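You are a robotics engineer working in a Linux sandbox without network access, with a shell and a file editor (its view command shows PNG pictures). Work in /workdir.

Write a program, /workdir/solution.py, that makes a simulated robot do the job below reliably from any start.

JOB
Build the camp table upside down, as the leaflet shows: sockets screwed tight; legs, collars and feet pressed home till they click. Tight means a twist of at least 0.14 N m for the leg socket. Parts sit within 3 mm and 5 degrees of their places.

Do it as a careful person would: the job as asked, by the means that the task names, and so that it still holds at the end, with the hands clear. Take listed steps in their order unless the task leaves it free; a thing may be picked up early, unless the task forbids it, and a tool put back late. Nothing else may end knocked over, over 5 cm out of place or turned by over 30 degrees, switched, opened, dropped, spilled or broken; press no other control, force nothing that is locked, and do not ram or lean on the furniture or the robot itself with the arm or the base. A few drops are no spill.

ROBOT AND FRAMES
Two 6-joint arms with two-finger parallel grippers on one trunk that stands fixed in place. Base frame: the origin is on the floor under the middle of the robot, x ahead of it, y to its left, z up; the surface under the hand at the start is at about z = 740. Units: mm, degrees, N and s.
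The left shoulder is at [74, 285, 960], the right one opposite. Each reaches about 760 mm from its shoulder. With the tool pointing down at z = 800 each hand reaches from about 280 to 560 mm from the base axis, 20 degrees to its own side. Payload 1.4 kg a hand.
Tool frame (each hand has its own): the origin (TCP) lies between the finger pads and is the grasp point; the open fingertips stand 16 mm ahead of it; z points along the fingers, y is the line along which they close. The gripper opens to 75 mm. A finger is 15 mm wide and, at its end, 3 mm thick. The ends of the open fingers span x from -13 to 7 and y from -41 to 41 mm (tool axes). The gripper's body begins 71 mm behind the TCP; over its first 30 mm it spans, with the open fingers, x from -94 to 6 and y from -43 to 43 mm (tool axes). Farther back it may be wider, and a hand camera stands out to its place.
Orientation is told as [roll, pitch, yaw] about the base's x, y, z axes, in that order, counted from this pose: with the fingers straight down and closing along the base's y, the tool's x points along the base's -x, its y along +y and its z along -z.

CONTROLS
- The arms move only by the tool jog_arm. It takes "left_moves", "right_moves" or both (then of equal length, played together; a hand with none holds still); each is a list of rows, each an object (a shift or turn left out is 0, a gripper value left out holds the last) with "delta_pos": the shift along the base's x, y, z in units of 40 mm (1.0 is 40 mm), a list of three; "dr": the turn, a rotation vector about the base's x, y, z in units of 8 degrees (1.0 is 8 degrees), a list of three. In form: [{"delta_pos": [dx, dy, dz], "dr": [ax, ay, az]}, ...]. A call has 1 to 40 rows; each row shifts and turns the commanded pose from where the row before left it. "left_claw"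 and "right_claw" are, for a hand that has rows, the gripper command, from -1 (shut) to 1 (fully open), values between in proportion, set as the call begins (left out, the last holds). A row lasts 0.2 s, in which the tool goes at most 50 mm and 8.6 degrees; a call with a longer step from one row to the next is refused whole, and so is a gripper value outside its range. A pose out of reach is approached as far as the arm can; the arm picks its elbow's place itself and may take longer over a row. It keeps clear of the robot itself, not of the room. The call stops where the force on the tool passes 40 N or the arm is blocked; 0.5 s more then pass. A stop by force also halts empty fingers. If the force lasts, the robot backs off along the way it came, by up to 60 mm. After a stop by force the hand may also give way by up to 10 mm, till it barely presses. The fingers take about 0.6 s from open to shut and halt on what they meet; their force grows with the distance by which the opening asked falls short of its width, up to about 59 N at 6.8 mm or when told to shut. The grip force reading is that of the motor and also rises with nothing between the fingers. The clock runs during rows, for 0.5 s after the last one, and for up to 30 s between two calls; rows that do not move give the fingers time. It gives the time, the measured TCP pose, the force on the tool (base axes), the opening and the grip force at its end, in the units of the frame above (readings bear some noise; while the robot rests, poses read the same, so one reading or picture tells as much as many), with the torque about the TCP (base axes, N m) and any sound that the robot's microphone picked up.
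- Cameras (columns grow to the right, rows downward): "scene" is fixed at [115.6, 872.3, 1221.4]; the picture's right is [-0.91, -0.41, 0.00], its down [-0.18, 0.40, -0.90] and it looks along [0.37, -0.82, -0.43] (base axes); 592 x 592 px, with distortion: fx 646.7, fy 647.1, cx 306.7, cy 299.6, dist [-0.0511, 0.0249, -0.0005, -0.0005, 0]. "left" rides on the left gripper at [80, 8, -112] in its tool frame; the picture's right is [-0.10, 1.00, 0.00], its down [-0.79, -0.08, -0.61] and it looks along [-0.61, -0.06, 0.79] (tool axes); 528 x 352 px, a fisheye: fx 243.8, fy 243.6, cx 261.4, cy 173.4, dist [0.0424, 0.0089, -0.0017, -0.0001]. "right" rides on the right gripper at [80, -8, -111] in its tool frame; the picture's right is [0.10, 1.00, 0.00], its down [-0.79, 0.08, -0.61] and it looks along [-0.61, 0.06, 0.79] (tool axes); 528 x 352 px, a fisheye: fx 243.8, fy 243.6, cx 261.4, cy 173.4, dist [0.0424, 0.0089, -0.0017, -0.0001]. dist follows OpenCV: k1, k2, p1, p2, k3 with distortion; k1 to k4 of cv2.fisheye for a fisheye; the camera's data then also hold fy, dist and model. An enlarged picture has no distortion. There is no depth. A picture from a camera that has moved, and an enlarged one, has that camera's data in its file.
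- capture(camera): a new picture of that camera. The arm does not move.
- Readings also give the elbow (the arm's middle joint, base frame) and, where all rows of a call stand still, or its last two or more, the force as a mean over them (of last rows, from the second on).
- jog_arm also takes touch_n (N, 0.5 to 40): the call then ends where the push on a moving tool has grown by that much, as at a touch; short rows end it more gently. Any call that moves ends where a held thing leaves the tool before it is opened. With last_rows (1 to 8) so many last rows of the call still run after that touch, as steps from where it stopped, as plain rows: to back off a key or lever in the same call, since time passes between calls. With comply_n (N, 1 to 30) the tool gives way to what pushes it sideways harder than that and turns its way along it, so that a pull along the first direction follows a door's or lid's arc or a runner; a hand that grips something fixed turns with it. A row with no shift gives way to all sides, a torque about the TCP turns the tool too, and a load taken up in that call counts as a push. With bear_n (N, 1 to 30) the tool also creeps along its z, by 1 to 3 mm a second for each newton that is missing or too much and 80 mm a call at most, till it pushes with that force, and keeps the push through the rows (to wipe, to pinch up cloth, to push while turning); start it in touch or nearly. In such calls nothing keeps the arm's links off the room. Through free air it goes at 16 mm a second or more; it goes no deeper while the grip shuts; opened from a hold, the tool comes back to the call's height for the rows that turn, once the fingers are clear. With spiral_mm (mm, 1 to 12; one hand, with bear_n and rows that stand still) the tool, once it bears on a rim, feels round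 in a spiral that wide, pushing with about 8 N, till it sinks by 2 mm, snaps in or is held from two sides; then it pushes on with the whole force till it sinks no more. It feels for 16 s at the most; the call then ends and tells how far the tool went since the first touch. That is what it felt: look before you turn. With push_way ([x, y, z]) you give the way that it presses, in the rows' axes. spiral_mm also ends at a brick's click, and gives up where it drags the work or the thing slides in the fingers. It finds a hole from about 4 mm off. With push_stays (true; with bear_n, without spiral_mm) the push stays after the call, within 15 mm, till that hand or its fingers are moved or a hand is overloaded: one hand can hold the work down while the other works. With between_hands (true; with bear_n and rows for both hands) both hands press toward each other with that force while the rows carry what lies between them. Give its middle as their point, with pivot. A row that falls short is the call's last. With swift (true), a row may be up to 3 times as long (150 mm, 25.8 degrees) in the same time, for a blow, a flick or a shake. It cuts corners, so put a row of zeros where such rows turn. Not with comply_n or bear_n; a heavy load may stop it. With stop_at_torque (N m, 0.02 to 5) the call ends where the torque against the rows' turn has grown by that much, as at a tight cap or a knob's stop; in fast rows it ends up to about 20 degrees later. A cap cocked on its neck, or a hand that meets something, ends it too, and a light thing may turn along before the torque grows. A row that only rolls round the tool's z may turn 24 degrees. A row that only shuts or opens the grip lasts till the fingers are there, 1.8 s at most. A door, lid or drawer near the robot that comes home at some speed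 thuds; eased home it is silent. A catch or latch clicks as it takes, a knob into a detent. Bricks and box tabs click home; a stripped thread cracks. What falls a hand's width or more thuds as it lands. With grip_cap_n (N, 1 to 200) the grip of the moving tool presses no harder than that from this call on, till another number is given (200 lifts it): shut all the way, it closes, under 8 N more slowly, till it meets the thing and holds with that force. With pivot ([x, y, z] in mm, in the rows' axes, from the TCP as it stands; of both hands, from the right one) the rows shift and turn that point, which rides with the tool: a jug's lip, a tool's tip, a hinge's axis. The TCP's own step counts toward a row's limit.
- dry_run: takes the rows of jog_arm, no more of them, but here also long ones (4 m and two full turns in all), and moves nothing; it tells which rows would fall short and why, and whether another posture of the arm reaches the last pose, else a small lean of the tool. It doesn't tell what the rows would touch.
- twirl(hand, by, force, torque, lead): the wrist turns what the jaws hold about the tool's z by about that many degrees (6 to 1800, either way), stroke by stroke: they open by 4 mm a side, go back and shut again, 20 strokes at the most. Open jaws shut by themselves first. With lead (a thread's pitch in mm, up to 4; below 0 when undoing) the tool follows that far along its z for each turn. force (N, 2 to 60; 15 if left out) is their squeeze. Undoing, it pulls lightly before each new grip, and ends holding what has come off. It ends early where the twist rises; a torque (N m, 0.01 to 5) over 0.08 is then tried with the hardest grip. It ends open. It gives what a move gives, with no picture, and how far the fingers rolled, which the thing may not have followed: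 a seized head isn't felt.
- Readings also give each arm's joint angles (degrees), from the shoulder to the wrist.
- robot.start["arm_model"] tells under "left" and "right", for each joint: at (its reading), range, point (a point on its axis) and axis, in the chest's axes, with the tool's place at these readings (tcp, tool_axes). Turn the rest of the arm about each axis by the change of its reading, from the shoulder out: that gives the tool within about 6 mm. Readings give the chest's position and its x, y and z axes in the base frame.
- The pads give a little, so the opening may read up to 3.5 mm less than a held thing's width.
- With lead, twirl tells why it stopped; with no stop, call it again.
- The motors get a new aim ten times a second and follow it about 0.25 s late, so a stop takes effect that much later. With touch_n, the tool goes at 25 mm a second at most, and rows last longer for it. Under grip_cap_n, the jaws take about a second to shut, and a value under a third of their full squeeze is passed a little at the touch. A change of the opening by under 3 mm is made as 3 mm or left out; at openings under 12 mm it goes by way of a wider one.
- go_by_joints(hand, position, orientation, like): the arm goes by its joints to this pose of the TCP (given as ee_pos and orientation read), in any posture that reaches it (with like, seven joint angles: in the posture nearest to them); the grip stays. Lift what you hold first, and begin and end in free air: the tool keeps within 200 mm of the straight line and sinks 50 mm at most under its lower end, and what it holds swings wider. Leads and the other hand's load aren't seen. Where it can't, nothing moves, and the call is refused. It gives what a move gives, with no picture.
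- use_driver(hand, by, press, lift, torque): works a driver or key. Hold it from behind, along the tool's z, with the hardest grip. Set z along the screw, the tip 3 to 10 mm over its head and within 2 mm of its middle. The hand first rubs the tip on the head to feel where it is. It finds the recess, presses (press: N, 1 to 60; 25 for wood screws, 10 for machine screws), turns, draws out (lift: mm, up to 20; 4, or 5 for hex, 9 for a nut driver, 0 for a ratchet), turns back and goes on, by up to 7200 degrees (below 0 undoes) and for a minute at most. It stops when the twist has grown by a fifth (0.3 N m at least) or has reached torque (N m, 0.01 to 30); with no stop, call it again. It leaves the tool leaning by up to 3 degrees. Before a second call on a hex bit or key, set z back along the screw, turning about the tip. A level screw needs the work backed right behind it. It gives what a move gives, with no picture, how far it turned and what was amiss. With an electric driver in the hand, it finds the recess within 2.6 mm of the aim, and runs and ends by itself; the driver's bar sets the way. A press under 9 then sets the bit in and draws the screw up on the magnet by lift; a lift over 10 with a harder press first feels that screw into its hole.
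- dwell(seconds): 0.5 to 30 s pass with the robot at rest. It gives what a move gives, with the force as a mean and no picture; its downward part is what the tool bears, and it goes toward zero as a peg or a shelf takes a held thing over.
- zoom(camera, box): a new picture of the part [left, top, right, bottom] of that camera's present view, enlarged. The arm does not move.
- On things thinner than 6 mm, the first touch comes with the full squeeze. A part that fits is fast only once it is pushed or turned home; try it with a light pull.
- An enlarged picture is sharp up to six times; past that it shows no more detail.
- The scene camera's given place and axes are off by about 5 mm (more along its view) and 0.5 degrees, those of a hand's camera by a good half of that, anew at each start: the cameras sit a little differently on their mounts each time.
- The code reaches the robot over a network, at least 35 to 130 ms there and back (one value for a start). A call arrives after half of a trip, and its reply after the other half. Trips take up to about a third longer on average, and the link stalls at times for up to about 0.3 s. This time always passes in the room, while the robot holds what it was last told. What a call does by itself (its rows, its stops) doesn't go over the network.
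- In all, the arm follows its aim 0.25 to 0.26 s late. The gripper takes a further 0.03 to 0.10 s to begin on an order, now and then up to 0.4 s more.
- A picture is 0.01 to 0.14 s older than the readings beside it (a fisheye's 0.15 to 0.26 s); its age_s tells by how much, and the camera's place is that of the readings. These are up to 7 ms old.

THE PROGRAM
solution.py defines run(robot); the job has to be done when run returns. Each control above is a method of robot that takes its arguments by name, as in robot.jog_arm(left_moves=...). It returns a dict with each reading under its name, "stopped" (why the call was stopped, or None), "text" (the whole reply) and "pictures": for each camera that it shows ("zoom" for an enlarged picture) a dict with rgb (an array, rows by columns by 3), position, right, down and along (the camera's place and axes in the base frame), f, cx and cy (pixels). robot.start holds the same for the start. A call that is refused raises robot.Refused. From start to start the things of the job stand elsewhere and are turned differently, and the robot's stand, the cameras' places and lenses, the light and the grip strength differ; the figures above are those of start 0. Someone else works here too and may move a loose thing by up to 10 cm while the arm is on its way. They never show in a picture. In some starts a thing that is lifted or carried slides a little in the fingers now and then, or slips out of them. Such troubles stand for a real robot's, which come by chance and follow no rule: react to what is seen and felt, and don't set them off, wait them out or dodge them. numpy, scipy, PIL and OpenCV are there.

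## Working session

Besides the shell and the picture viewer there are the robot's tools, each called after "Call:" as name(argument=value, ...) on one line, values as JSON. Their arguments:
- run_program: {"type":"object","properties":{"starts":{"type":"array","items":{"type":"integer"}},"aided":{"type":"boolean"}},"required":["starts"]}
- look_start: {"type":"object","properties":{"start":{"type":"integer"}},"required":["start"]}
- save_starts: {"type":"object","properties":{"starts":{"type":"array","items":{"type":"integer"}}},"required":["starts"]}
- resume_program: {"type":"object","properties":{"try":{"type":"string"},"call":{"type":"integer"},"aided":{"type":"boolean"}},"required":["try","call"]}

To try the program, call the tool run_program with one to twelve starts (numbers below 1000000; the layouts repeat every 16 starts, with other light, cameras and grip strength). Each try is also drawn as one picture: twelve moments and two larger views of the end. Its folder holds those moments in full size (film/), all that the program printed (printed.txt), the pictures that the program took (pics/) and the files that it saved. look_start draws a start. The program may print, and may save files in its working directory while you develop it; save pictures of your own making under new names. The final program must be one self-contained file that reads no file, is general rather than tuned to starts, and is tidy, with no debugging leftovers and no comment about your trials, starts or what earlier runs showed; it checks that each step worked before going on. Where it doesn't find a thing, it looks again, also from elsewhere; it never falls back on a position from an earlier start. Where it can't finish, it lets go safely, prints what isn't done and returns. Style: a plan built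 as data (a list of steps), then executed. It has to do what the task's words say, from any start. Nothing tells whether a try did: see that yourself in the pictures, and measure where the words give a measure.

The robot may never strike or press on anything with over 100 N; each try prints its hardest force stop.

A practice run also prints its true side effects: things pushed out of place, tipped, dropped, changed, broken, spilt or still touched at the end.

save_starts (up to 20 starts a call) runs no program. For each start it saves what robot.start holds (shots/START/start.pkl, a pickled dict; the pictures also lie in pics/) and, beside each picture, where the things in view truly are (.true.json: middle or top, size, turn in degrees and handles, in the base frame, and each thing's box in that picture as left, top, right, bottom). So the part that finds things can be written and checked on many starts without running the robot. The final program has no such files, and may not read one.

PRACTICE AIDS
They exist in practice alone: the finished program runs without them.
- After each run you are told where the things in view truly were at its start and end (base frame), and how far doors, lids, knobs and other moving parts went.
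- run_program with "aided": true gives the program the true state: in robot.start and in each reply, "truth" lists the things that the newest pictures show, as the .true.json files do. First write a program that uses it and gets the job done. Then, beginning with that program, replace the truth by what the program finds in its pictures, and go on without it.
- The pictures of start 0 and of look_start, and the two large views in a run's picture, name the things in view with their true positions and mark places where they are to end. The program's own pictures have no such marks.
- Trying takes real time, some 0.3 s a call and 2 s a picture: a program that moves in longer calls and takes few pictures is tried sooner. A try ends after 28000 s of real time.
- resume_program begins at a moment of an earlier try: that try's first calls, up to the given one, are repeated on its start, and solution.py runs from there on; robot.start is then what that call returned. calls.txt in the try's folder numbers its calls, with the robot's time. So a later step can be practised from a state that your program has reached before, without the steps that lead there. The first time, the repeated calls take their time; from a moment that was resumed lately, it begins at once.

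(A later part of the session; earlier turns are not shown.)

View /tmp/f116.png

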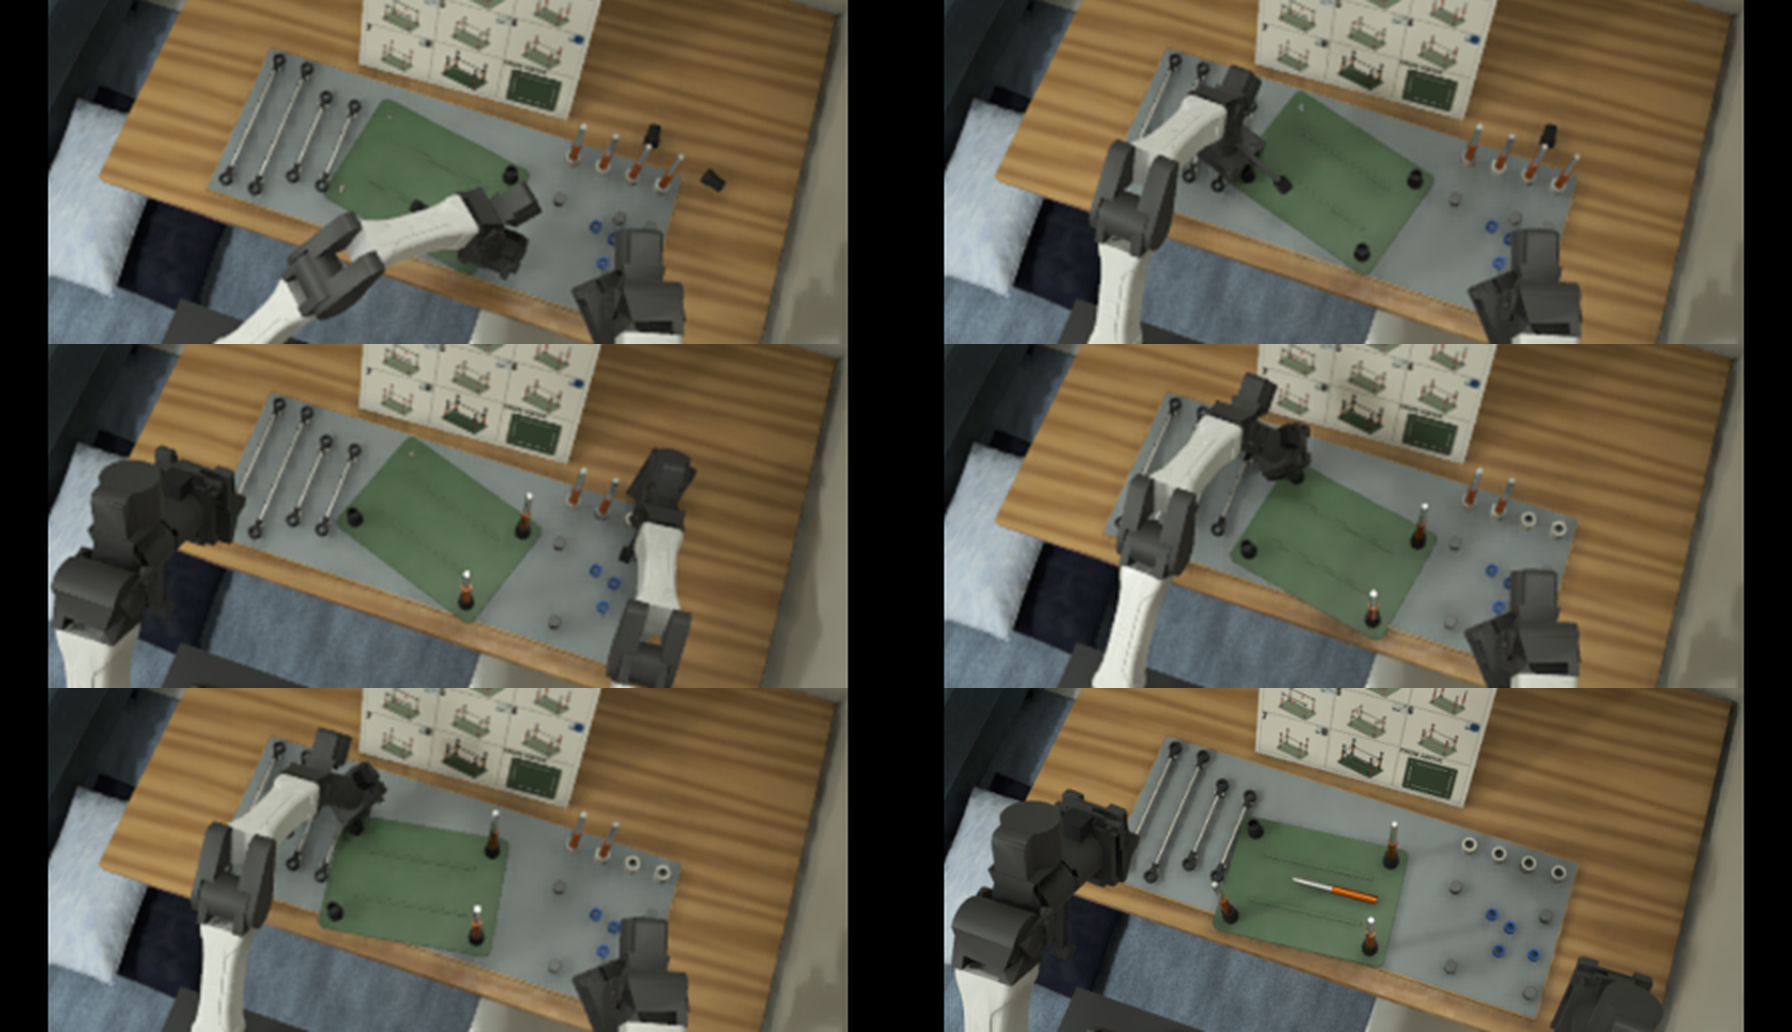

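```bash
cd /workdir; cat src/g_plan.py
```

```text
# ---------------------------------------------------------------- grips, routes and paths

LIFT, HOVER = 34.0, 14.0
REGRIP = 1.2
JOINT_LEVERS = np.array([9, 8, 6, 4, 3.5, 2.5])
CHANCE = np.random.default_rng(0)


@dataclass
class Grasp:
    """The tool's pose in a part's frame, the width held, the opening to come with, and how poor a hold it is."""
    frame: np.ndarray
    width: float
    opening: float
    cost: float


def in_view(points, width):
    """Whether the hand's camera has a free sight of these tool-frame points."""
    local = carry(inverse(EYE), points)
    framed = np.abs(np.arctan2(local[:, :2], local[:, 2:])) < np.radians([50, 37])
    free = angle((points - EYE[:3, 3]) * [1, 0, 1], UP) < (50 if width > 11 else 27)
    return framed.all(-1) & free


def rod_grasps(shape):
    """Pinches of a brace's rod, deep ones for a cradle and shallow ones for a level surface."""
    low, high, width = shape.bands[0]
    found = []
    for turn, roll, tilt, floor in itertools.product((0, 180), range(-45, 46, 15), range(-45, 46, 15), (-4.5, 1.7)):
        opening = width + (14 if abs(roll) < 20 and floor < 0 else 7)
        tool = shift(z=5) @ spin(EX, roll) @ pointing(turn, tilt, (0, 0, 0))
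        lowest = carry(tool, block((-5.6, -opening / 2 - 2.7, 0), (7, opening / 2 + 2.7, 0)))[:, 2].min()
        reach = min(7.0, (lowest - floor) / -tool[2, 2])
        grip = reach + 6 * math.tan(math.radians(abs(tilt)))
        cost = abs(roll) / 60 + abs(tilt) / 150 + 2 / max(grip, 0.1) + 1.0 * (floor > 0)
        found += [Grasp(shift(along) @ tool @ shift(z=reach - 16), width, opening, cost + abs(along) / 120)
                  for along in np.linspace(low + 16, high - 16, 5) if grip > 3]
    return found


def clean_pinches(kind, tools, width):
    """Whether a hand in these poses touches a part only where it has this width, and whether it keeps above its foot."""
    body, cover = body_of(kind), hand_balls(round(width + 1.5))
    fingers, rest = carry_balls(tools, cover[cover[:, 3] <= 2] * [1, 1, 1, 0]), carry_balls(tools, cover[cover[:, 3] > 2])
    return (body.gap(fingers) > 0) & (body.gap(rest) > 3), fingers[..., 2].min(-1) > 2.4


def end_pinches(shape, asides=(0,)):
    """Pinches of a socket by its two end faces."""
    return [Grasp(shift(*shape.middle) @ spin(EX, side) @ pointing(0, 0, (aside, 0, 13)), shape.height, shape.height + 14, 0.9)
            for side in (-90, 90) for aside in asides if shape is SHAPES["socket"]]


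@functools.cache
def grasps(kind):
    """A spread of pinches in which the fingers have a line of contact and touch nothing else."""
    shape = SHAPES[kind]
    if shape.rod:
        return rod_grasps(shape)
    sections, found = np.array(FINGER)[::-1], []
    for (low, high, width), tilt in itertools.product(shape.bands, range(-140, 141, 10)):
        line = balls(np.outer(np.arange(low + 0.25, high, 0.5), UP), 0)
        short = high - low < 25
        heights = spaced(low - 2, high + 2, 1) if short else spaced(low + 9, high - 9, 25)
        tools = np.array([pointing(0, tilt, (0, 0, height)) @ shift(z=-depth) for height in heights for depth in (2, 6, 9.5)])
        x, _, z = np.moveaxis(carry_balls(inverse(tools), line)[..., :3], -1, 0)
        inside = np.minimum(np.minimum(16 - z, 7 - x), 0.8 * (x - np.interp(z, sections[:, 0], sections[:, 1])))
        contact = np.minimum(np.sum(np.clip((inside - 1) / 3, 0, 1) * (z > -25), -1) / 2, 14)
        clean, raised = clean_pinches(kind, tools, width)
        fine = (contact > 3.4) & clean & (raised | (abs(tilt) >= 70))
        tips = (tools @ shift(z=16))[:, :3, 3]
        merit = np.where(fine, contact + 0.02 * (tips[:, 2] - 5 * np.abs(tips[:, 0])), -np.inf)
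        for _ in range(4):
            k = merit.argmax()
            if np.isfinite(merit[k]):
                unseen = not in_view(carry(inverse(tools[k]), [[0, 0, shape.middle[2] * short]]), width)[0]
                found.append(Grasp(tools[k], width, width + 14, 4 / contact[k] + 1.5 * unseen))
                merit[norm(tips - tips[k]) < (2.9 if short else 12)] = -np.inf
    return found + end_pinches(shape)


@functools.cache
def rough_grasps(kind):
    """Narrow, shallow and slanted pinches for getting a part out of a tight place, and the holds that they straighten into."""
    shape, picks, holds = SHAPES[kind], [], []
    shallow = end_pinches(shape, (1.5, 3, 4.5))
    for low, high, width in () if shape.long else shape.bands:
        tools = np.array([pointing(0, tilt, (0, 0, (low + high) / 2)) @ shift(x=aside, z=-12.7)
                          for tilt in range(-155, 156, 5) for aside in ((-2.5, 0.5, 3.5) if abs(tilt) > 115 else (0.5, 3.5))
                          if abs(tilt) > 115 or tilt % 10 == 0])
        shallow += [Grasp(tool, width, width + 14, 0.85) for tool in tools[clean_pinches(kind, tools, width)[0]]]
    for grasp, slant in itertools.product(grasps(kind) + shallow, (0,) if shape.long else range(-24, 25, 8)):
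        phase = spin(UP, 0 if shape.rod else 3.82 * len(picks) % 10)
        frame = phase @ shift(*shape.middle) @ spin(EX, slant) @ shift(*-shape.middle) @ grasp.frame
        across = carry(inverse(frame), shape.vertices)[:, 1]
        opening = round((np.ptp(across) if slant else grasp.width) + 7)
        frame = frame @ shift(y=(across.min() + across.max()) / 2 * bool(slant))
        picks.append(Grasp(frame, grasp.width, opening, grasp.cost + abs(slant) / 20))
        holds.append(replace(grasp, opening=opening))
    return picks, holds


def strain(joints, least=3.0):
    room = joint_room(joints)
    awkward = np.abs(joints[..., 4:] - [90, 0]).sum(-1) / 300 + np.maximum(0, 65 - joints[..., 2]) / 60
    return np.where(room > least, np.maximum(0, 1 - room / 18), np.inf) + awkward


def pressing_cost(hand, joints, force):
    """How badly postures suit for pressing: the joints give way, and the pose aimed at has to be within reach."""
    pressed, give = joints + wind_up(hand, joints, -force * UP), lag(hand, joints, force) / MOST_LAG
    free = Obstacles(TRUNK, ARM_BASES).gap(bulk_balls(hand, pressed, forward(hand, pressed))) > 0
    return np.where(free & (joint_room(pressed) > 0), give + 2 * np.maximum(0, give - 1), 3)


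class Stance:
    """A pose of a part, maybe on supports that it is slid onto, and what coming and going there costs each hand.

    The costs, by grasp and symmetry, begin as hopeful guesses and are checked on demand.
    """

    def __init__(self, world, part, frame, rise=LIFT, supports=(), force=0.0, extra=0.0, spare=0.0, choices=None,
                 postures=PARKED):
        rise = world.mouth(supports[0])[2] - frame[2, 3] + HOVER if supports else rise
        self.world, self.part, self.frame, self.rise, self.supports = world, part, frame, rise, supports
        self.force, self.spare, self.postures, self.margin = force, spare, postures, 1.5 + min(spare, 0)
        self.base = world.ground(frame)
        self.local, self.grasps = inverse(world.base(self.base)) @ frame, choices or grasps(part.kind)
        self.tools = frame @ SHAPES[part.kind].symmetries @ np.array([grasp.frame for grasp in self.grasps])[:, None]
        self.openings = np.array([grasp.opening for grasp in self.grasps])
        heights = self.tools[..., 2, :] @ np.array([(7, 0, 16, 1), (-5.6, 0, 16, 1), (-94, 0, -63, 1), (87, 0, -120, 1)]).T
        sideways = np.abs(self.tools[..., 2, 1])
        tips = heights[..., :2].min(-1) - sideways * (self.openings[:, None] / 2 + 2.7)
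        body = np.minimum(heights[..., 2] - 43 * sideways, heights[..., 3] - 19) + BOARD_THICK
        above = np.minimum(tips, body) > world.level(carry(frame, SHAPES[part.kind].middle), -20) + self.margin
        self.costs, self.checked, self.obstacles = {}, {}, {}
        self.extra = np.broadcast_to(np.reshape(extra, (-1, 1)), above.shape)
        for hand in HANDS:
            self.costs[hand], self.checked[hand] = np.full(above.shape, np.inf), np.zeros(above.shape, bool)
            guess = world.belief.guess_joints(hand, np.array([self.tools[above], moved(self.tools[above], rise * UP)]))
            self.costs[hand][above] = strain(guess, -3).max(0) + self.extra[above]

    def check(self, hand, indices, count=3):
        """Checks the most hopeful symmetries of these grasps for reach and clearance, also on the way up and back."""
        costs, world = self.costs[hand], self.world
        best = np.argsort(costs[indices], axis=1)[:, :count]
        rows, columns = np.repeat(indices, best.shape[1]), best.ravel()
        fresh = np.isfinite(costs[rows, columns]) & ~self.checked[hand][rows, columns]
        rows, columns = rows[fresh], columns[fresh]
        if not len(rows):
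            return
        if hand not in self.obstacles:
            self.obstacles[hand] = world.obstacles(hand, [self.part], postures=self.postures)
        tools = self.tools[rows, columns]
        ways = [moved(tools, share * self.rise * UP) for share in (0, 0.5, 1)]
        ways += [tools @ shift(z=-share * BACK_OFF) for share in (0.5, 1)]
        joints = world.belief.joints_for(hand, np.array(ways), 2)
        found, least = strain(joints, 3 + self.spare).max(0) + self.extra[rows, columns], np.full(len(rows), np.inf)
        if self.force:
            found += pressing_cost(hand, joints[0], self.force)
        for posture, opening in itertools.product(joints, set(self.openings[rows])):
            alive = np.isfinite(found) & (least > self.margin) & (self.openings[rows] == opening)
            if alive.any():
                gaps = world.gaps(self.obstacles[hand], hand, posture[alive], opening, spare=max(self.spare, 0))
                least[alive] = np.minimum(least[alive], gaps)
        found += 0.5 * np.maximum(0, 1 - least / 10) + 1.0 * np.maximum(0, 1 - least / 4)
        found += 2.5 * np.maximum(0, 1 - self.things.gap(bulk_balls(hand, joints[0], tools)) / 14)
        costs[rows, columns] = np.where(least > self.margin, found, np.inf)
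        self.checked[hand][rows, columns] = True

    def things(self):
        return self.world.obstacles(skip=[self.part], surfaces=False)

    def hopes(self):
        """Costs by hand, grasp and symmetry; unchecked ones count as a little worse than guessed."""
        return np.array([self.costs[hand] + 0.3 * ~self.checked[hand] for hand in HANDS])

    def best(self, hand):
        """The cheapest cost and tool pose for one hand."""
        while True:
            hopes = self.hopes()[HANDS.index(hand)]
            g, k = np.unravel_index(hopes.argmin(), hopes.shape)
            if np.isinf(hopes[g, k]) or self.checked[hand][g, k]:
                return hopes[g, k], self.tools[g, k]
            self.check(hand, np.argsort(hopes.min(1))[:8])


@dataclass
class Move:
    """One grip; pick is the tool's pose in the part's frame."""
    hand: str
    grasp: Grasp
    pick: np.ndarray
    target: Stance


def cheapest_moves(start, stops, goals, limit=np.inf):
    """The cheapest chain of grips from a stance to a goal, by way of any stops, and its cost."""
    if not goals:
        return [], np.inf
    nodes = [start, *stops, *goals]
    own = np.array([grasp.cost for grasp in start.grasps]) + REGRIP
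    own = own + start.world.whim * (CHANCE.random((2, len(own))) + CHANCE.random((2, 1)))
    hopes = np.array([node.hopes().min(-1) for node in nodes], np.float32)
    lengths = np.array([(hope + own + hopes).min((1, 2)) for hope in hopes])
    while True:
        graph = np.where(np.isfinite(lengths), lengths, 0)
        graph[-len(goals):] = 0
        costs, before = dijkstra(graph, indices=0, return_predecessors=True)
        path = [len(nodes) - len(goals) + costs[-len(goals):].argmin()]
        if not costs[path[0]] < limit:
            return [], np.inf
        while path[0]:
            path.insert(0, before[path[0]])
        moves = []
        for i, j in zip(path, path[1:]):
            both = hopes[i] + own + hopes[j]
            h, g = np.unravel_index(both.argmin(), both.shape)
            hand, picks = HANDS[h], {k: nodes[k].hopes()[h, g].argmin() for k in (i, j)}
            if all(nodes[k].checked[hand][g, picks[k]] for k in (i, j)):
                moves.append(Move(hand, nodes[j].grasps[g], inverse(nodes[i].frame) @ nodes[i].tools[g, picks[i]], nodes[j]))
                continue
            for k in (i, j):
                nodes[k].check(hand, np.argsort(both[h])[:min(8, np.isfinite(both[h]).sum())])
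                hopes[k] = nodes[k].hopes().min(-1)
                lengths[k] = lengths[:, k] = (hopes[k] + own + hopes).min((1, 2))
            break
        else:
            return moves, costs[path[-1]]


def free_spots(world, part, anchors, heading=0):
    """Level places with room around them for a part, one near each anchor and well apart."""
    shape, board = SHAPES[part.kind], world.belief.board
    length = 2 * shape.rod or shape.height * (part.kind == "leg")
    reach = 20 if length else shape.height / 2 + 12
    offsets = spaced(-length / 2, length / 2, 25)[:, None] * (rotation(heading * UP) @ EX)
    spots = carry(board, [(x, y, 0) for x in range(-130, 131, 13) for y in range(-520, 400, 13)])
    ends = spots[:, None] + offsets[[0, len(offsets) // 2, -1]]
    spots[:, 2] = world.level(ends, reach + 4).max(1)
    spots = spots[spots[:, 2] == world.level(ends, -reach - 4).min(1)]
    obstacles = world.obstacles(skip=[part], surfaces=False)
    room = obstacles.gap(balls(spots[:, None] + offsets + 12 * UP, reach).reshape(len(spots), -1, 4))
    wide = obstacles.gap(balls(spots + 90 * UP, 60)[:, None])
    costs, chosen = np.where(room > 4, -room / 25 - wide / 50, np.inf), []
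    for anchor in anchors:
        if np.isfinite(costs).any():
            chosen.append(spots[np.argmin(costs + norm((spots - anchor)[:, :2]) / 150)])
            costs[norm(spots - chosen[-1]) < 45] = np.inf
    return chosen


def stages(world, part, goal, choices=None):
    """Stances in which a part can be set down to be gripped anew."""
    shape, board, top = SHAPES[part.kind], world.belief.board, world.belief.top
    anchors = np.array([(*xy, goal[2]) for xy in ((420, 0), (420, -220), goal[:2], (400, 120), (450, 300))])
    if shape.rod:
        frames = [board @ shift(0, y, 7) for kind, y in CRADLES if kind == part.kind]
        if part.kind == "short brace" and not world.loose("long brace"):
            frames += [top @ shift(0, y, home("long brace", 0)[2, 3] + 8.5) for y in (0, -50, 50)]
        frames += [resting(part.kind, 0, heading, spot) for heading in (0, 90, 45, 135)
                   for spot in free_spots(world, part, anchors, heading)]
    elif part.kind == "leg":
        frames = [resting(part.kind, 90, heading + turn, spot) for heading in range(0, 180, 30)
                  for spot in free_spots(world, part, anchors[:2], heading) for turn in (0, 180)]
    else:
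        spots = free_spots(world, part, np.vstack([anchors] * 2))
        frames = [resting(part.kind, 0, 0, spot) for spot in spots]
        frames += [resting(part.kind, shape.tilts[1], heading, spot) for spot in spots[:2] for heading in range(0, 360, 45)]
    taken = [world.frame(other) for other in world.parts if other.kind == part.kind and other.base not in HANDS]
    places = [(frame, []) for frame in frames] + [(world.frame(cup), [cup]) for cup in world.loose("cup") if part.kind == "leg"]
    for frame, supports in places:
        if all(norm(other[:3, 3] - frame[:3, 3]) > 20 or angle(other[:3, 2], frame[:3, 2]) > 20 for other in taken):
            yield Stance(world, part, frame, supports=supports, spare=3, choices=choices)


def route(world, part, goals):
    """The moves that take a part to one of its goals; none if there is no way."""
    start = Stance(world, part, world.frame(part))
    moves, cost = cheapest_moves(start, [], goals)
    if goals and cost > 4.5:
        longer, _ = cheapest_moves(start, list(stages(world, part, goals[0].frame[:3, 3])), goals, cost - 0.5)
        moves = longer or moves
    return moves


def havens(world, part, blocked, choices=None):
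    """Stances in which a part is away from a blocked one. A leg waits best in a socket; collars and feet keep off the top."""
    sockets = [other for other in world.parts if other.kind == "socket" and other.done and not world.fitted("leg", other.slot)]
    if part.kind == "leg" and sockets:
        return [Stance(world, part, world.belief.top @ home("leg", socket.slot), supports=[socket]) for socket in sockets]
    return [stance for stance in stages(world, part, carry(world.belief.board, (-50, -320, 0)), choices)
            if norm((stance.frame[:3, 3] - world.middle(blocked))[:2]) > (80 if part is blocked else 200)
            and not (part.kind in TOPPINGS and world.ground(stance.frame, 65) == "top")]


def freeing_move(world, part):
    """A move that gets a part out into the open, by a rough pinch if no plain one comes easily."""
    for picks, holds, limit in ((None, None, 3.5), (*rough_grasps(part.kind), np.inf)):
        start = Stance(world, part, world.frame(part), choices=picks)
        if start.hopes().min() < limit and (moves := cheapest_moves(start, [], havens(world, part, part, holds), limit)[0]):
            return moves[0]
    return None


def blockers(world, part):
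    """The fewest loose things that keep a part from being taken about as well as it could be, the worst first."""
    def best_without(group):
        picks = rough_grasps(part.kind)[0]
        start = Stance(world.without(group), part, world.frame(part), extra=[pick.cost for pick in picks], choices=picks)
        return min((start.best(hand) for hand in HANDS), key=lambda found: found[0])

    others = sorted((other for kind in STOCK for other in world.loose(kind) if other is not part),
                    key=lambda other: norm((world.middle(other) - world.middle(part))[:2]))
    groups = [group for count in range(4) for group in itertools.combinations(others[:4], count)] + [others]
    enough = best_without(others)[0] + 1.0
    for group in groups if np.isfinite(enough) else ():
        cost, tool = best_without(group)
        if cost < enough:
            cover = np.vstack(carry_balls(np.array([tool, tool @ shift(z=-BACK_OFF)]), hand_balls(44)))
            gaps = {other: body_of(other.kind).gap(carry_balls(inverse(world.frame(other))[None], cover))[0] for other in group}
            return sorted((other for other in group if group is not others or gaps[other] < 12), key=gaps.get)
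    return []


def at_risk(world, plan):
    """The loose parts that shouldn't wait where they are.

    A jolt may roll a socket off the board's front edge. The top may sweep collars and feet away,
    and they may be hard to take once the legs and braces stand.
    """
    board = inverse(world.belief.board)
    teetering = [part for part in world.loose("socket") if angle(world.frame(part)[:3, 2], UP) > 45
                 and norm(carry(board, world.middle(part))[::2] - (-BOARD_HALF[0], 14)) < 7]
    later = world.without([part for part in world.parts if SHAPES[part.kind].long])
    later.parts += [Part(step.kind, "top", home(step.kind, step.slot)) for step in plan if step.kind not in TOPPINGS]
    starts = [Stance(later, part, world.frame(part)) for kind in TOPPINGS for part in world.loose(kind)]
    sweep = 38 if world.loose("socket") else 0
    return teetering + [start.part for start in starts if world.ground(start.frame, sweep) == "top"
                        or world.ground(start.frame, 100) == "top" and min(start.best(hand)[0] for hand in HANDS) > 2]


def firmest_move(world, part):
    """The grip that suits best for pressing a part where it stands."""
    start, goal = (Stance(world, part, world.frame(part), 0, force=25) for _ in range(2))
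    moves, _ = cheapest_moves(start, [], [goal])
    if not moves:
        raise Setback(f"the {part.kind} can't be gripped where it stands")
    return moves[0]


def longest_stroke(world, part, frame):
    """The hand, the grasp and the clockwise run of spins, in degrees, that turn a socket best."""
    upper = {round(angle(grasp.frame[:3, 2], -UP)): replace(grasp, width=27, opening=44) for grasp in grasps(part.kind)[::-1]
             if grasp.frame[2, 3] > 25 and grasp.frame[0, 2] >= 0 and grasp.frame[2, 2] < -0.45}
    stance, best = Stance(world, part, frame, 5, spare=3, choices=list(upper.values()), postures=WATCHING), (0.0, None)
    for hand in HANDS:
        stance.check(hand, np.arange(len(upper)), 36)
        for (tilt, grasp), costs in zip(upper.items(), stance.costs[hand]):
            for first, count in itertools.product(range(36), range(4, 19)):
                merit = np.sum(1.3 - costs[(first - np.arange(count)) % 36]) * (1 - tilt / 120)
                if merit > best[0]:
                    best = (merit, (hand, grasp, 10.0 * (first - np.arange(count))))
    if not best[0]:
        raise Setback("there is no room to turn the socket")
    return best[1]


def joint_span(start, end):
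    """About how far the hand travels between two postures, in mm."""
    return norm((end - start) * JOINT_LEVERS)


def find_path(world, hand, goal, width, load, margin):
    """Joint waypoints to a goal posture, by way of raised postures where the straight way is blocked."""
    start, obstacles = world.arms[hand].joints, world.obstacles(hand)
    ends = np.array([start, goal])
    tight = world.gaps(obstacles, hand, ends, width, load) - 1.5

    @functools.cache
    def free(i, j):
        samples = np.linspace(nodes[i], nodes[j], 2 + int(joint_span(nodes[i], nodes[j]) / 12))
        needed = np.minimum(margin, (tight + 0.15 * joint_span(ends, samples[:, None])).min(-1))
        return all((world.gaps(obstacles, hand, samples[k::4], width, load) >= needed[k::4]).all()
                   for k in range(min(4, len(samples))))

    def way_out(joints):
        for _ in range(12):
            tries = np.clip(joints + CHANCE.normal(0, 7 / JOINT_LEVERS, (40, 6)), JOINT_LOW + 2, JOINT_HIGH - 2)
            joints = tries[np.argmax(world.gaps(obstacles, hand, tries, width, load) + 0.3 * forward(hand, tries)[:, 2, 3])]
            yield joints

    tools = world.belief.tool(hand, ends)
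    lifts = [np.array([0, -a, -b, c, 0, 0]) for a, b, c in ((12, 0, 6), (25, 0, 12), (25, 20, 30), (45, -10, 20))]
    near = [[joints + lift for lift in lifts]
            + [world.belief.joints_for(hand, moved(tool, up * UP - back * unit((tool[:3, 3] - MOUNT[hand]) * [1, 1, 0])), 2)
               for up, back in ((40, 0), (90, 0), (150, 0), (40, 60), (110, 70), (200, 80))]
            + [world.belief.joints_for(hand, tool @ shift(z=-70), 2)] for joints, tool in zip(ends, tools)]
    nodes = [start, goal] + [joints for side in near for joints in side if joint_room(joints) > 1]
    nodes += list(np.clip(CHANCE.normal(ends.mean(0) - [0, 25, 5, 0, 0, 0], [20, 15, 20, 25, 20, 30], (12, 6)),
                          JOINT_LOW + 5, JOINT_HIGH - 5))
    nodes = np.array(nodes + [joints for end in ends if margin < 15 for joints in way_out(end)])
    usable = np.r_[True, True, world.gaps(obstacles, hand, nodes[2:], width, load) > min(margin, tight.min() + 2)]
    lengths = np.where(usable & usable[:, None], joint_span(nodes, nodes[:, None]) + 40, np.inf)
    while True:
        _, before = dijkstra(np.where(np.isfinite(lengths), lengths, 0), indices=1, return_predecessors=True)
        if before[0] < 0:
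            return None
        path = [0]
        while path[-1] != 1:
            path.append(before[path[-1]])
        blocked = next((edge for edge in zip(path, path[1:]) if not free(*edge)), None)
        if blocked is None:
            return nodes[path[1:]]
        lengths[blocked], lengths[blocked[::-1]] = np.inf, np.inf


def viewpoints(world, hand, targets, distance, seen_from=(), skip=(), beside=None):
    """Postures from which a hand's camera has a free view of some points, best first.

    The view is steep, or from the side where it is to watch the arm beside it at work. None reaches across the chest.
    """
    target = np.mean(targets, 0)
    turns = np.array([pointing(heading, tilt, (0, 0, 0)) for heading in range(-120, 121, 15) for tilt in range(-15, 96, 10)])
    rays = np.concatenate([turns[:, :3, :3] @ rotation(-a * EY)[:, 2] for a in (12, 27)] * 4)
    ranges = np.repeat(distance * np.array([1, 1.25, 1.5, 1.8]), len(rays) // 4)
    eyes = target - rays * ranges[:, None]
    turns = np.concatenate([turns] * 8)
    joints = world.belief.joints_for(hand, moved(turns, eyes - turns[:, :3, :3] @ EYE[:3, 3]), 2)
    costs = (strain(joints) + np.abs(angle(rays, -UP) - (60 if beside else 0)) / 40 + ranges / distance
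             + np.abs(joints[:, 4:] - [90, 0]).sum(-1) / 200 + joint_span(joints, world.arms[hand].joints) / 1500)
    costs[joints[:, 0] > (50 if beside else 65)] = np.inf
    for eye in seen_from:
        costs += 2 * np.maximum(0, 1 - angle(rays, target - eye) / 30)
        if beside:
            costs += 1.5 * np.abs(unit(rays[:, :2]) @ unit((target - eye)[:2])) ** 2 / len(seen_from)
    order = np.argsort(costs)[:min(400, np.isfinite(costs).sum())]
    order = order[world.gaps(world.obstacles(hand, postures=None if beside else PARKED), hand, joints[order], OPEN) > 20][:80]
    things = world.obstacles(skip=skip, surfaces=False)
    for point in targets if len(order) else ():
        sights = point + (eyes[order] - point)[:, None] * np.linspace(0.08, 1, 30)[:, None]
        hidden = things.gap(balls(sights, 12).reshape(-1, 30, 4)) < 0
        hidden |= angle(np.einsum("nji,nj->ni", turns[order, :3, :3], point - eyes[order]) * [1, 0, 1], UP) > 30
        if beside:
            cover = np.vstack([carry_balls(beside.tool, hand_balls(round(beside.width))), link_balls(beside.hand, beside.joints)])
            hidden |= (cdist(sights.reshape(-1, 3), cover[:, :3]) < cover[:, 3] + 9).reshape(len(order), -1).any(1)
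        costs[order] += 1.5 * hidden
    return list(joints[order[np.argsort(costs[order])]])
```

```bash
cd /workdir; ls runs/035_start116/pics/*.png | xargs -n1 basename | sort -n | awk -F_ '$1>=900' | tr '\n' ' '; cat tile.py; cat dev/w3.py; sed -n 120,200p dev/tail.py
```

```text
901_zoom.png 918_left.png 920_left.png 921_zoom.png 924_left.png 925_zoom.png 927_left.png 928_zoom.png 930_left.png 932_left.png 933_zoom.png 936_left.png 937_zoom.png 944_left.png 945_zoom.png 950_right.png 951_zoom.png 952_zoom.png 955_right.png 956_zoom.png 959_right.png 960_zoom.png 962_right.png 963_zoom.png 964_zoom.png 979_left.png 983_right.png 984_zoom.png 989_right.png 990_zoom.png 997_left.png 1004_zoom.png 1011_zoom.png 1019_zoom.png 1029_zoom.png 1040_zoom.png 1048_zoom.png 1057_zoom.png 1064_zoom.png 1073_zoom.png 1079_zoom.png 1086_left.png 1087_zoom.png 1099_left.png 1100_zoom.png 1103_right.png 1104_zoom.png 1106_right.png 1107_zoom.png 1126_right.png 1127_zoom.png 1129_right.png 1130_zoom.png 1150_right.png 1151_zoom.png 1153_right.png 1154_zoom.png 1177_left.png 1178_zoom.png 1186_left.png 1187_right.png 1191_right.png 1192_zoom.png 1196_left.png 1221_right.png 1222_zoom.png 1229_right.png 1230_zoom.png 1236_left.png 1237_zoom.png 1238_zoom.png 1262_right.png 1265_right.png 1266_zoom.png 1270_left.png 1288_left.png 1289_zoom.png 1291_left.png 1292_left.png 1293_zoom.png 1295_left.png 1296_left.png 1297_zoom.png 1299_left.png 1300_left.png 1301_zoom.png 1303_left.png 1304_left.png 1305_zoom.png 1307_left.png import sys
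from PIL import Image, ImageDraw
def tile(out, files, cols=2, scale=1.0, label=True):
    ims=[Image.open(f).convert('RGB') for f in files]
    ims=[i.resize((int(i.width*scale),int(i.height*scale)),Image.LANCZOS) if scale!=1 else i for i in ims]
    w=max(i.width for i in ims);h=max(i.height for i in ims)
    rows=(len(ims)+cols-1)//cols
    W=Image.new('RGB',(w*cols,h*rows))
    d=ImageDraw.Draw(W)
    for k,i in enumerate(ims):
        W.paste(i,((k%cols)*w,(k//cols)*h))
        if label: d.text(((k%cols)*w+3,(k//cols)*h+3),files[k].split('/')[-1],fill=(255,255,0))
    W.save(out)
if __name__=='__main__':
    tile(sys.argv[1],sys.argv[4:],int(sys.argv[2]),float(sys.argv[3]))
exec(open('/workdir/dev/base.py').read())
for cp in sys.argv[1:]:
    b=load(cp);W=b.world;print('==',cp,{k:sum(p.kind==k for p in W.parts) for k in STOCK},flush=True)
    for h in HANDS: setq(b,h,PARKED[h])
    def shift_aside(part,m):
        T=W.frame(part)@m.pick;q=W.belief.joints_for(m.hand,T)
        print('    aside',part.kind,W.middle(part).round(),desc(b,m),'open',m.grasp.opening,'q',q.round(),'gap',W.gaps(W.obstacles(m.hand,[part],postures=PARKED),m.hand,q[None],m.grasp.opening),f'{time.time()-t:.0f}s',flush=True);W.put(part,m.target.frame);part.slot=m.target.supports[0].slot if m.target.supports else None
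    def carry_out(part,m):
        print('    final',part.kind,W.middle(part).round(),desc(b,m),flush=True);return None,None
    b.shift_aside=shift_aside;b.carry_out=carry_out;b.survey=lambda k:None;b.confirm=lambda *a:None;b.recover=lambda:None
    last=None
    for step in PLAN[:int(os.environ.get('N',99))]:
        t=time.time();p=W.fitted(step.kind,step.slot);H=W.belief.top@home(step.kind,step.slot)
        if p and p.done: continue
        if step.kind!=last and step.kind not in TOPPINGS: b.fetch_early(PLAN)
        last=step.kind
        try: p=p or b.deliver(step)[0]
        except Setback as e:
            print('  FAIL',step.kind,step.slot,e);p=(W.loose(step.kind) or [None])[0]
            if p is None: p=Part(step.kind);W.parts.append(p)
        W.put(p,H);p.slot=step.slot;p.done=True
        if time.time()-t>15: print('  slow',round(time.time()-t))
for _n in('lower','seek','press','drag'): _trace(Arm,_n)
def _save(b,name):
    st={k:v for k,v in vars(b).items() if k not in('link','arms','world','belief')};st['reply_']=b.link.reply
    st['n_']=_G['r'].n;st['k_']=_G.get('k',0)
    pickle.dump((vars(b.belief),[vars(p) for p in b.world.parts],st,{h:{k:v for k,v in vars(a).items() if k not in('link','belief','grasp')} for h,a in b.arms.items()},_G['start']),open(f'{name}.pkl','wb'));_log('CHECKPOINT',name,'pics',_G['r'].pics,'cpu',round(time.process_time()))
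_perform=Builder.perform
def _perform2(self,step):
    _G['k']=k=PLAN.index(step)
    _G['c']=c=_G.get('c',-1)+1;_save(self,f'cp{c:02d}')
    return _perform(self,step)
Builder.perform=_perform2
_run=run
def run(robot):
    _G['f']=sys.stdout=open('out.txt','w',buffering=1);r=_G['r']=_R(robot);_G['start']={k:v for k,v in robot.start.items() if k!='truth'}
    try:
        if not RESUME: _run(r)
        else:
            bel,parts,st,arms,start=pickle.load(open(RESUME,'rb'));r.start=_G['start']=start;b=Builder(r);vars(b.belief).update(bel);b.world.parts=[p for p in b.world.parts if p.kind in('cup','stud') and not any(q['kind']=='cup' for q in parts)]+[Part(**p) for p in parts];vars(b).update(st)
            for h in HANDS: vars(b.arms[h]).update({k:v for k,v in arms[h].items() if k in('aim','lead')})
            b.link.reply={**st.get('reply_',{}),**robot.start}
            r.n=st.get('n_',0)
            b.build([s for s in PLAN[:UNTIL] if not getattr(b.world.fitted(s.kind,s.slot),'done',0)])
            if not UNTIL: b.finish(PLAN)
            _save(b,'cp99')
    except _Cap: _log('CAPPED')
    except Exception: _log('CRASH',''.join(traceback.format_exc().splitlines(True)[-9:]))
    _log('END pics',r.pics,'cpu',round(time.process_time()))
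def _attempt(self,action,*a):
    try: action(*a)
    except Setback as e: _log('FAILED',getattr(action,'__name__',''),*map(_fmt,a),e);return False
    except Exception:
        _log('CRASH',''.join(traceback.format_exc().splitlines(True)[-9:]));return False
    return True
Builder.attempt=_attempt
ATTEMPTS=4
```

```bash
cd /workdir; cat src/f_world.py
```

```text
# ---------------------------------------------------------------- what stands where

TRUNK = [(np.eye(4), low, high) for low, high in (((-100, -440, 800), (170, 440, 880)), ((-90, -45, 880), (5, 45, 1430)),
                                                  ((-120, -130, 1430), (110, 130, 1620)))]
ARM_BASES = [(MOUNT[hand] - 80 * UP, MOUNT[hand] + 70 * UP, 55) for hand in HANDS]
PARKED = {hand: np.array([0.0, -15.0, 65.0, 80.0, 90.0, 0.0]) for hand in HANDS}
WATCHING = {hand: backward(hand, pointing(40 * SIDE[hand], 10, MOUNT[hand] + (230, 50, 90))) for hand in HANDS}


@dataclass(eq=False)
class Part:
    """A thing with its pose relative to the board, the top or a hand; the slot is the corner it is on.

    While it is held, its refuge is the base, pose and slot that it may fall back to.
    """
    kind: str
    base: str = "board"
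    local: np.ndarray = None
    slot: int = None
    turned: float = 0.0
    done: bool = False
    refuge: tuple = None


def balls(points, radius):
    points = np.reshape(points, (-1, 3))
    return np.c_[points, np.full(len(points), radius)]


def spaced(start, end, step):
    return np.linspace(start, end, 2 + int(np.max(np.abs(np.subtract(end, start))) / step))


@functools.cache
def hand_balls(width):
    """Balls (x, y, z, radius) that cover the fingers, the gripper and its camera, in the tool frame."""
    sections, cover = np.array(FINGER)[::-1], []
    for z in (16, 12, 8, 3, -3, -11, -19, -27, -35, -44, -53, -58, -63):
        least, front, back = (np.interp(z, sections[:, 0], sections[:, k]) for k in (1, 2, 3))
        step, radius, least = (5, 0, least) if z > -12 else (11, 2, np.interp(z, (-63, -27, -12), (-94, -54, -26)))
        face = np.vstack([spaced((7, 0, z), (least, 0, z), step), spaced((7, front, z), (least, back, z), step)])
        cover += [balls((face + [0, width / 2, 0]) * [1, side, 1], radius) for side in (1, -1)]
    half = max(43, width / 2 + 26) - 7
    for z in (-71, -93):
        cover.append(balls([(x, y, z) for x in spaced(-87, 0, 16) for y in spaced(-half, half, 16)], 11))
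    cover.append(balls(spaced((-TOOL_OFFSET, 0, -120), (-TOOL_OFFSET, 0, -190), 25), 36))
    cover.append(balls(spaced((-10, 0, -128), (75, 0, -122), 12), 13))
    cover.append(balls(carry(EYE, [(x, y, z) for x in (-15, 0, 15) for y in (-15, 0, 15) for z in (-5, -18)]), 7))
    return np.vstack(cover)


@functools.cache
def part_balls(kind):
    cover = []
    for start, end, radius in SHAPES[kind].cylinders:
        axis = spaced(start, end, 7)
        thin = radius < 9
        cover.append(balls(axis if thin else axis[:, None] + np.c_[radius * RING[::4], np.zeros(12)], radius * thin))
    return np.vstack(cover)


def carry_balls(frames, cover):
    centres = cover[:, :3] @ np.swapaxes(frames[..., :3, :3], -1, -2) + frames[..., None, :3, 3]
    return np.concatenate([centres, np.broadcast_to(cover[:, 3:], centres.shape[:-1] + (1,))], -1)


def link_balls(hand, joints):
    """Balls that cover the elbow, the forearm and the wrist."""
    _, points, axes = chain(hand, joints)
    elbow, wrist, cross = (points[..., k, :] for k in (2, 3, 4))
    centres = [elbow + share * (wrist - elbow) for share in np.linspace(0, 1, 6)]
    centres += [cross, cross - 62 * SIDE[hand] * axes[..., 4, :]]
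    return np.concatenate([np.stack(centres, -2), np.full(elbow.shape[:-1] + (len(centres), 1), 48.0)], -1)


def bulk_balls(hand, joints, tools):
    """Balls that cover an arm and its gripper, without the fingers."""
    cover = hand_balls(0)
    return np.concatenate([carry_balls(tools, cover[cover[:, 3] > 2]), link_balls(hand, joints)], -2)


def signed_distance(beyond):
    return norm(np.maximum(beyond, 0)) + np.minimum(beyond.max(-1), 0)


class Obstacles:
    """Boxes (frame, low corner, high corner) and cylinders (start, end, radius)."""

    FAR = 25.0

    def __init__(self, boxes, cylinders):
        self.boxes = [(inverse(frame @ shift(*np.add(low, high) / 2)), np.subtract(high, low) / 2)
                      for frame, low, high in boxes]
        starts, ends, self.radii = (np.array(column, float) for column in zip(*cylinders))
        self.centres, self.axes, self.halves = (starts + ends) / 2, unit(ends - starts), norm(ends - starts) / 2

    def gap(self, covers):
        """The least distance from each set of balls to any obstacle, up to FAR."""
        gaps = np.full(len(covers), self.FAR)
        for first in range(0, len(covers), 64):
            some = covers[first:first + 64].astype(np.float32)
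            points, radii = some[..., :3].reshape(-1, 3), some[..., 3].ravel()
            least = np.full(len(points), self.FAR, np.float32)
            for back, half in self.boxes:
                beyond = np.abs(points @ back[:3, :3].T.astype(np.float32) + back[:3, 3].astype(np.float32)) - half
                near = np.flatnonzero(np.maximum(np.maximum(beyond[:, 0], beyond[:, 1]), beyond[:, 2]) < radii + self.FAR)
                least[near] = np.minimum(least[near], signed_distance(beyond[near]) - radii[near])
            reach = np.hypot(self.halves, self.radii) + self.FAR
            rows, k = np.nonzero(cdist(points, self.centres) < reach + radii[:, None])
            offset = points[rows] - self.centres[k]
            along = np.sum(offset * self.axes[k], -1)
            aside = norm(offset - along[:, None] * self.axes[k])
            distance = signed_distance(np.c_[aside - self.radii[k], np.abs(along) - self.halves[k]]) - radii[rows]
            np.minimum.at(least, rows, distance.astype(np.float32))
            gaps[first:first + 64] = least.reshape(len(some), -1).min(1)
        return gaps


@functools.cache
def body_of(kind):
    return Obstacles([], SHAPES[kind].cylinders)


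class World:
    """The known things. Whim is how much chance the planner adds to its costs, to try another way after a setback."""

    def __init__(self, belief, arms):
        self.belief, self.arms, self.whim = belief, arms, 0.0
        self.parts = [Part(kind, "board", shift(*cup)) for cup in CUPS for kind in ("cup", "leg")]
        self.parts += [Part("stud", "top", shift(*corner, TOP_THICK), slot) for slot, corner in enumerate(CORNERS)]
        self.parts += [Part(kind, "board", shift(0, y, 7)) for kind, y in CRADLES]

    def base(self, name):
        return self.arms[name].tool if name in HANDS else getattr(self.belief, name)

    def frame(self, part):
        return self.base(part.base) @ part.local

    def mouth(self, part):
        return carry(self.frame(part), SHAPES[part.kind].mouth)

    def middle(self, part):
        return carry(self.frame(part), SHAPES[part.kind].middle)

    def ground(self, frame, radius=0.0):
        return "top" if self.level(frame[:3, 3], radius) > self.belief.board[2, 3] else "board"

    def put(self, part, frame, hand=None):
        part.base = hand or self.ground(frame)
        part.local = inverse(self.base(part.base)) @ frame

    def without(self, parts):
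        world = copy.copy(self)
        world.parts = [part for part in self.parts if part not in parts]
        return world

    def fitted(self, kind, slot):
        return next((part for part in self.parts if (part.kind, part.slot) == (kind, slot)), None)

    def stack(self, part):
        """A part and whatever shares its upright axis."""
        return [other for other in self.parts if norm((self.frame(other) - self.frame(part))[:2, 3]) < 6]

    def level(self, points, radius=0.0):
        """The height of the highest surface within a radius of each point."""
        board, top = self.belief.board, self.belief.top
        on_top, on_board = ((np.abs(carry(inverse(frame), points)[..., :2]) < half + radius).all(-1)
                            for frame, half in ((top, TOP_HALF), (board, BOARD_HALF)))
        return board[2, 3] + np.where(on_top, TOP_THICK, np.where(on_board, 0, -BOARD_THICK))

    def rest(self, kind, frame, radius=0.0):
        """This pose, raised or lowered until the part touches what is under it."""
        corners = carry(frame, SHAPES[kind].vertices)
        corners = np.vstack([corners, (corners[len(RING):] + corners[:-len(RING)]) / 2])
        return moved(frame, UP * (self.level(corners, radius) - corners[:, 2]).max())

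    def room(self, cover):
        """How far some balls are from the nearest known thing."""
        return self.obstacles(surfaces=False).gap(cover[None])[0]

    def loose(self, kind):
        return [part for part in self.parts if part.kind == kind and part.slot is None]

    def held(self, hand):
        return next((part for part in self.parts if part.base == hand), None)

    def mask(self, view, skip=(), within=np.inf):
        """Hides the arms and the known things, as far as they are within a distance of the camera."""
        bodies = [carry(self.belief.board @ LEAFLET[0], block(*LEAFLET[1:]))]
        bodies += [carry(self.frame(part), vertices[::1 + len(vertices) // 16]) for part in self.parts
                   if part not in skip for _, vertices in SHAPES[part.kind].pieces]
        for arm in self.arms.values():
            bodies += [ball[:3] + block((-35,) * 3, (35,) * 3) for ball in link_balls(arm.hand, arm.joints)[:6]]
            if view.distance(self.belief.camera(arm.hand, arm.joints)[:3, 3]) > 30:
                bodies += [carry(arm.tool, vertices) for vertices in hand_pieces(arm.width) + [CAMERA_BODY]]
        for vertices in bodies:
            if view.distance(vertices.mean(0)) < within:
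                view.hide(vertices, 2.5)

    def obstacles(self, hand=None, skip=(), surfaces=True, postures=None):
        """What is in a hand's way now, or once the other arm has taken up one of these postures."""
        board, top = self.belief.board, self.belief.top
        boxes = [*TRUNK, (board @ LEAFLET[0], *LEAFLET[1:]), (board, (-900, -900, -500), (900, TABLE_LOW[1] + 10, 900))]
        if surfaces:
            boxes += [(board, (TABLE_LOW[0], -900, -90), (900, 900, -BOARD_THICK)),
                      (board, (*-BOARD_HALF, -20), (*BOARD_HALF, 0)), (top, (*-TOP_HALF, -9), (*TOP_HALF, TOP_THICK))]
        cylinders = [(*carry(self.frame(part), [start, end]), radius) for part in self.parts
                     if part not in skip and part.base != hand for start, end, radius in SHAPES[part.kind].cylinders]
        cylinders += [(*carry(top, [(x, -100, TOP_THICK), (x, 100, TOP_THICK)]), 3.5) for x in (-43, 43)]
        cylinders += [(*carry(board, [(x, y, 0), (x, y, 14)]), 9) for kind, y in CRADLES
                      for x in (18 - SHAPES[kind].rod, SHAPES[kind].rod - 18)]
        for other in self.arms.values():
            if hand and other.hand != hand:
                joints = postures[other.hand] if postures else other.joints
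                points, tool = chain(other.hand, joints)[1], self.belief.tool(other.hand, joints)
                cylinders += [(points[k], points[k + 1] + 40 * unit(points[k + 1] - points[k]), 65) for k in (1, 2, 3)]
                cylinders += [(*carry(tool, [(-44, 0, -200), (-30, 0, 20)]), 100),
                              (*carry(tool, [(0, 0, -120), (115, 0, -120)]), 40)]
        return Obstacles(boxes, cylinders + ARM_BASES)

    def standoff(self, hand, tool):
        """A tool pose drawn back, within reach, till nothing is between the fingers or near their tips."""
        tools = np.array([tool @ shift(z=-back) for back in np.arange(0, 100, 12)])
        tools = tools[:max(1, np.cumprod(joint_room(self.belief.joints_for(hand, tools, 2)) > 1).sum())]
        fingers = hand_balls(0)[hand_balls(0)[:, 3] <= 2]
        clear = self.obstacles(hand, surfaces=False, postures=PARKED).gap(carry_balls(tools, fingers)) > 8
        least = min(3, len(tools) - 1)
        return tools[least + clear[least:].argmax()]

    def gaps(self, obstacles, hand, joints, width, load=None, spare=0.0):
        """Clearances of an arm in these postures; load is the kind and tool-frame pose of what it holds."""
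        cover = hand_balls(round(width))
        cover = cover + np.outer(cover[:, 3] > 0, [0, 0, 0, spare])
        if load:
            cover = np.vstack([cover, carry_balls(load[1], part_balls(load[0]))])
        tools = self.belief.tool(hand, joints)
        return obstacles.gap(np.concatenate([carry_balls(tools, cover), link_balls(hand, joints)], -2))
```

```bash
cd /workdir; P=runs/035_start116/pics; python tile.py /tmp/t1.png 5 0.65 $(for n in 779 781 790 794 811 815 824 832 856 886 901 918 920 924 930 936 944 950 979 983 997 1004 1040 1079 1086; do ls $P/${n}_*.png 2>/dev/null; done); python tile.py /tmp/t2.png 5 0.65 $(for n in 1099 1103 1106 1126 1129 1150 1153 1177 1186 1187 1191 1196 1221 1229 1236 1237 1238 1262 1265 1266 1270 1288 1289 1291 1307; do ls $P/${n}_*.png; done)
```

```text
(no output)
```

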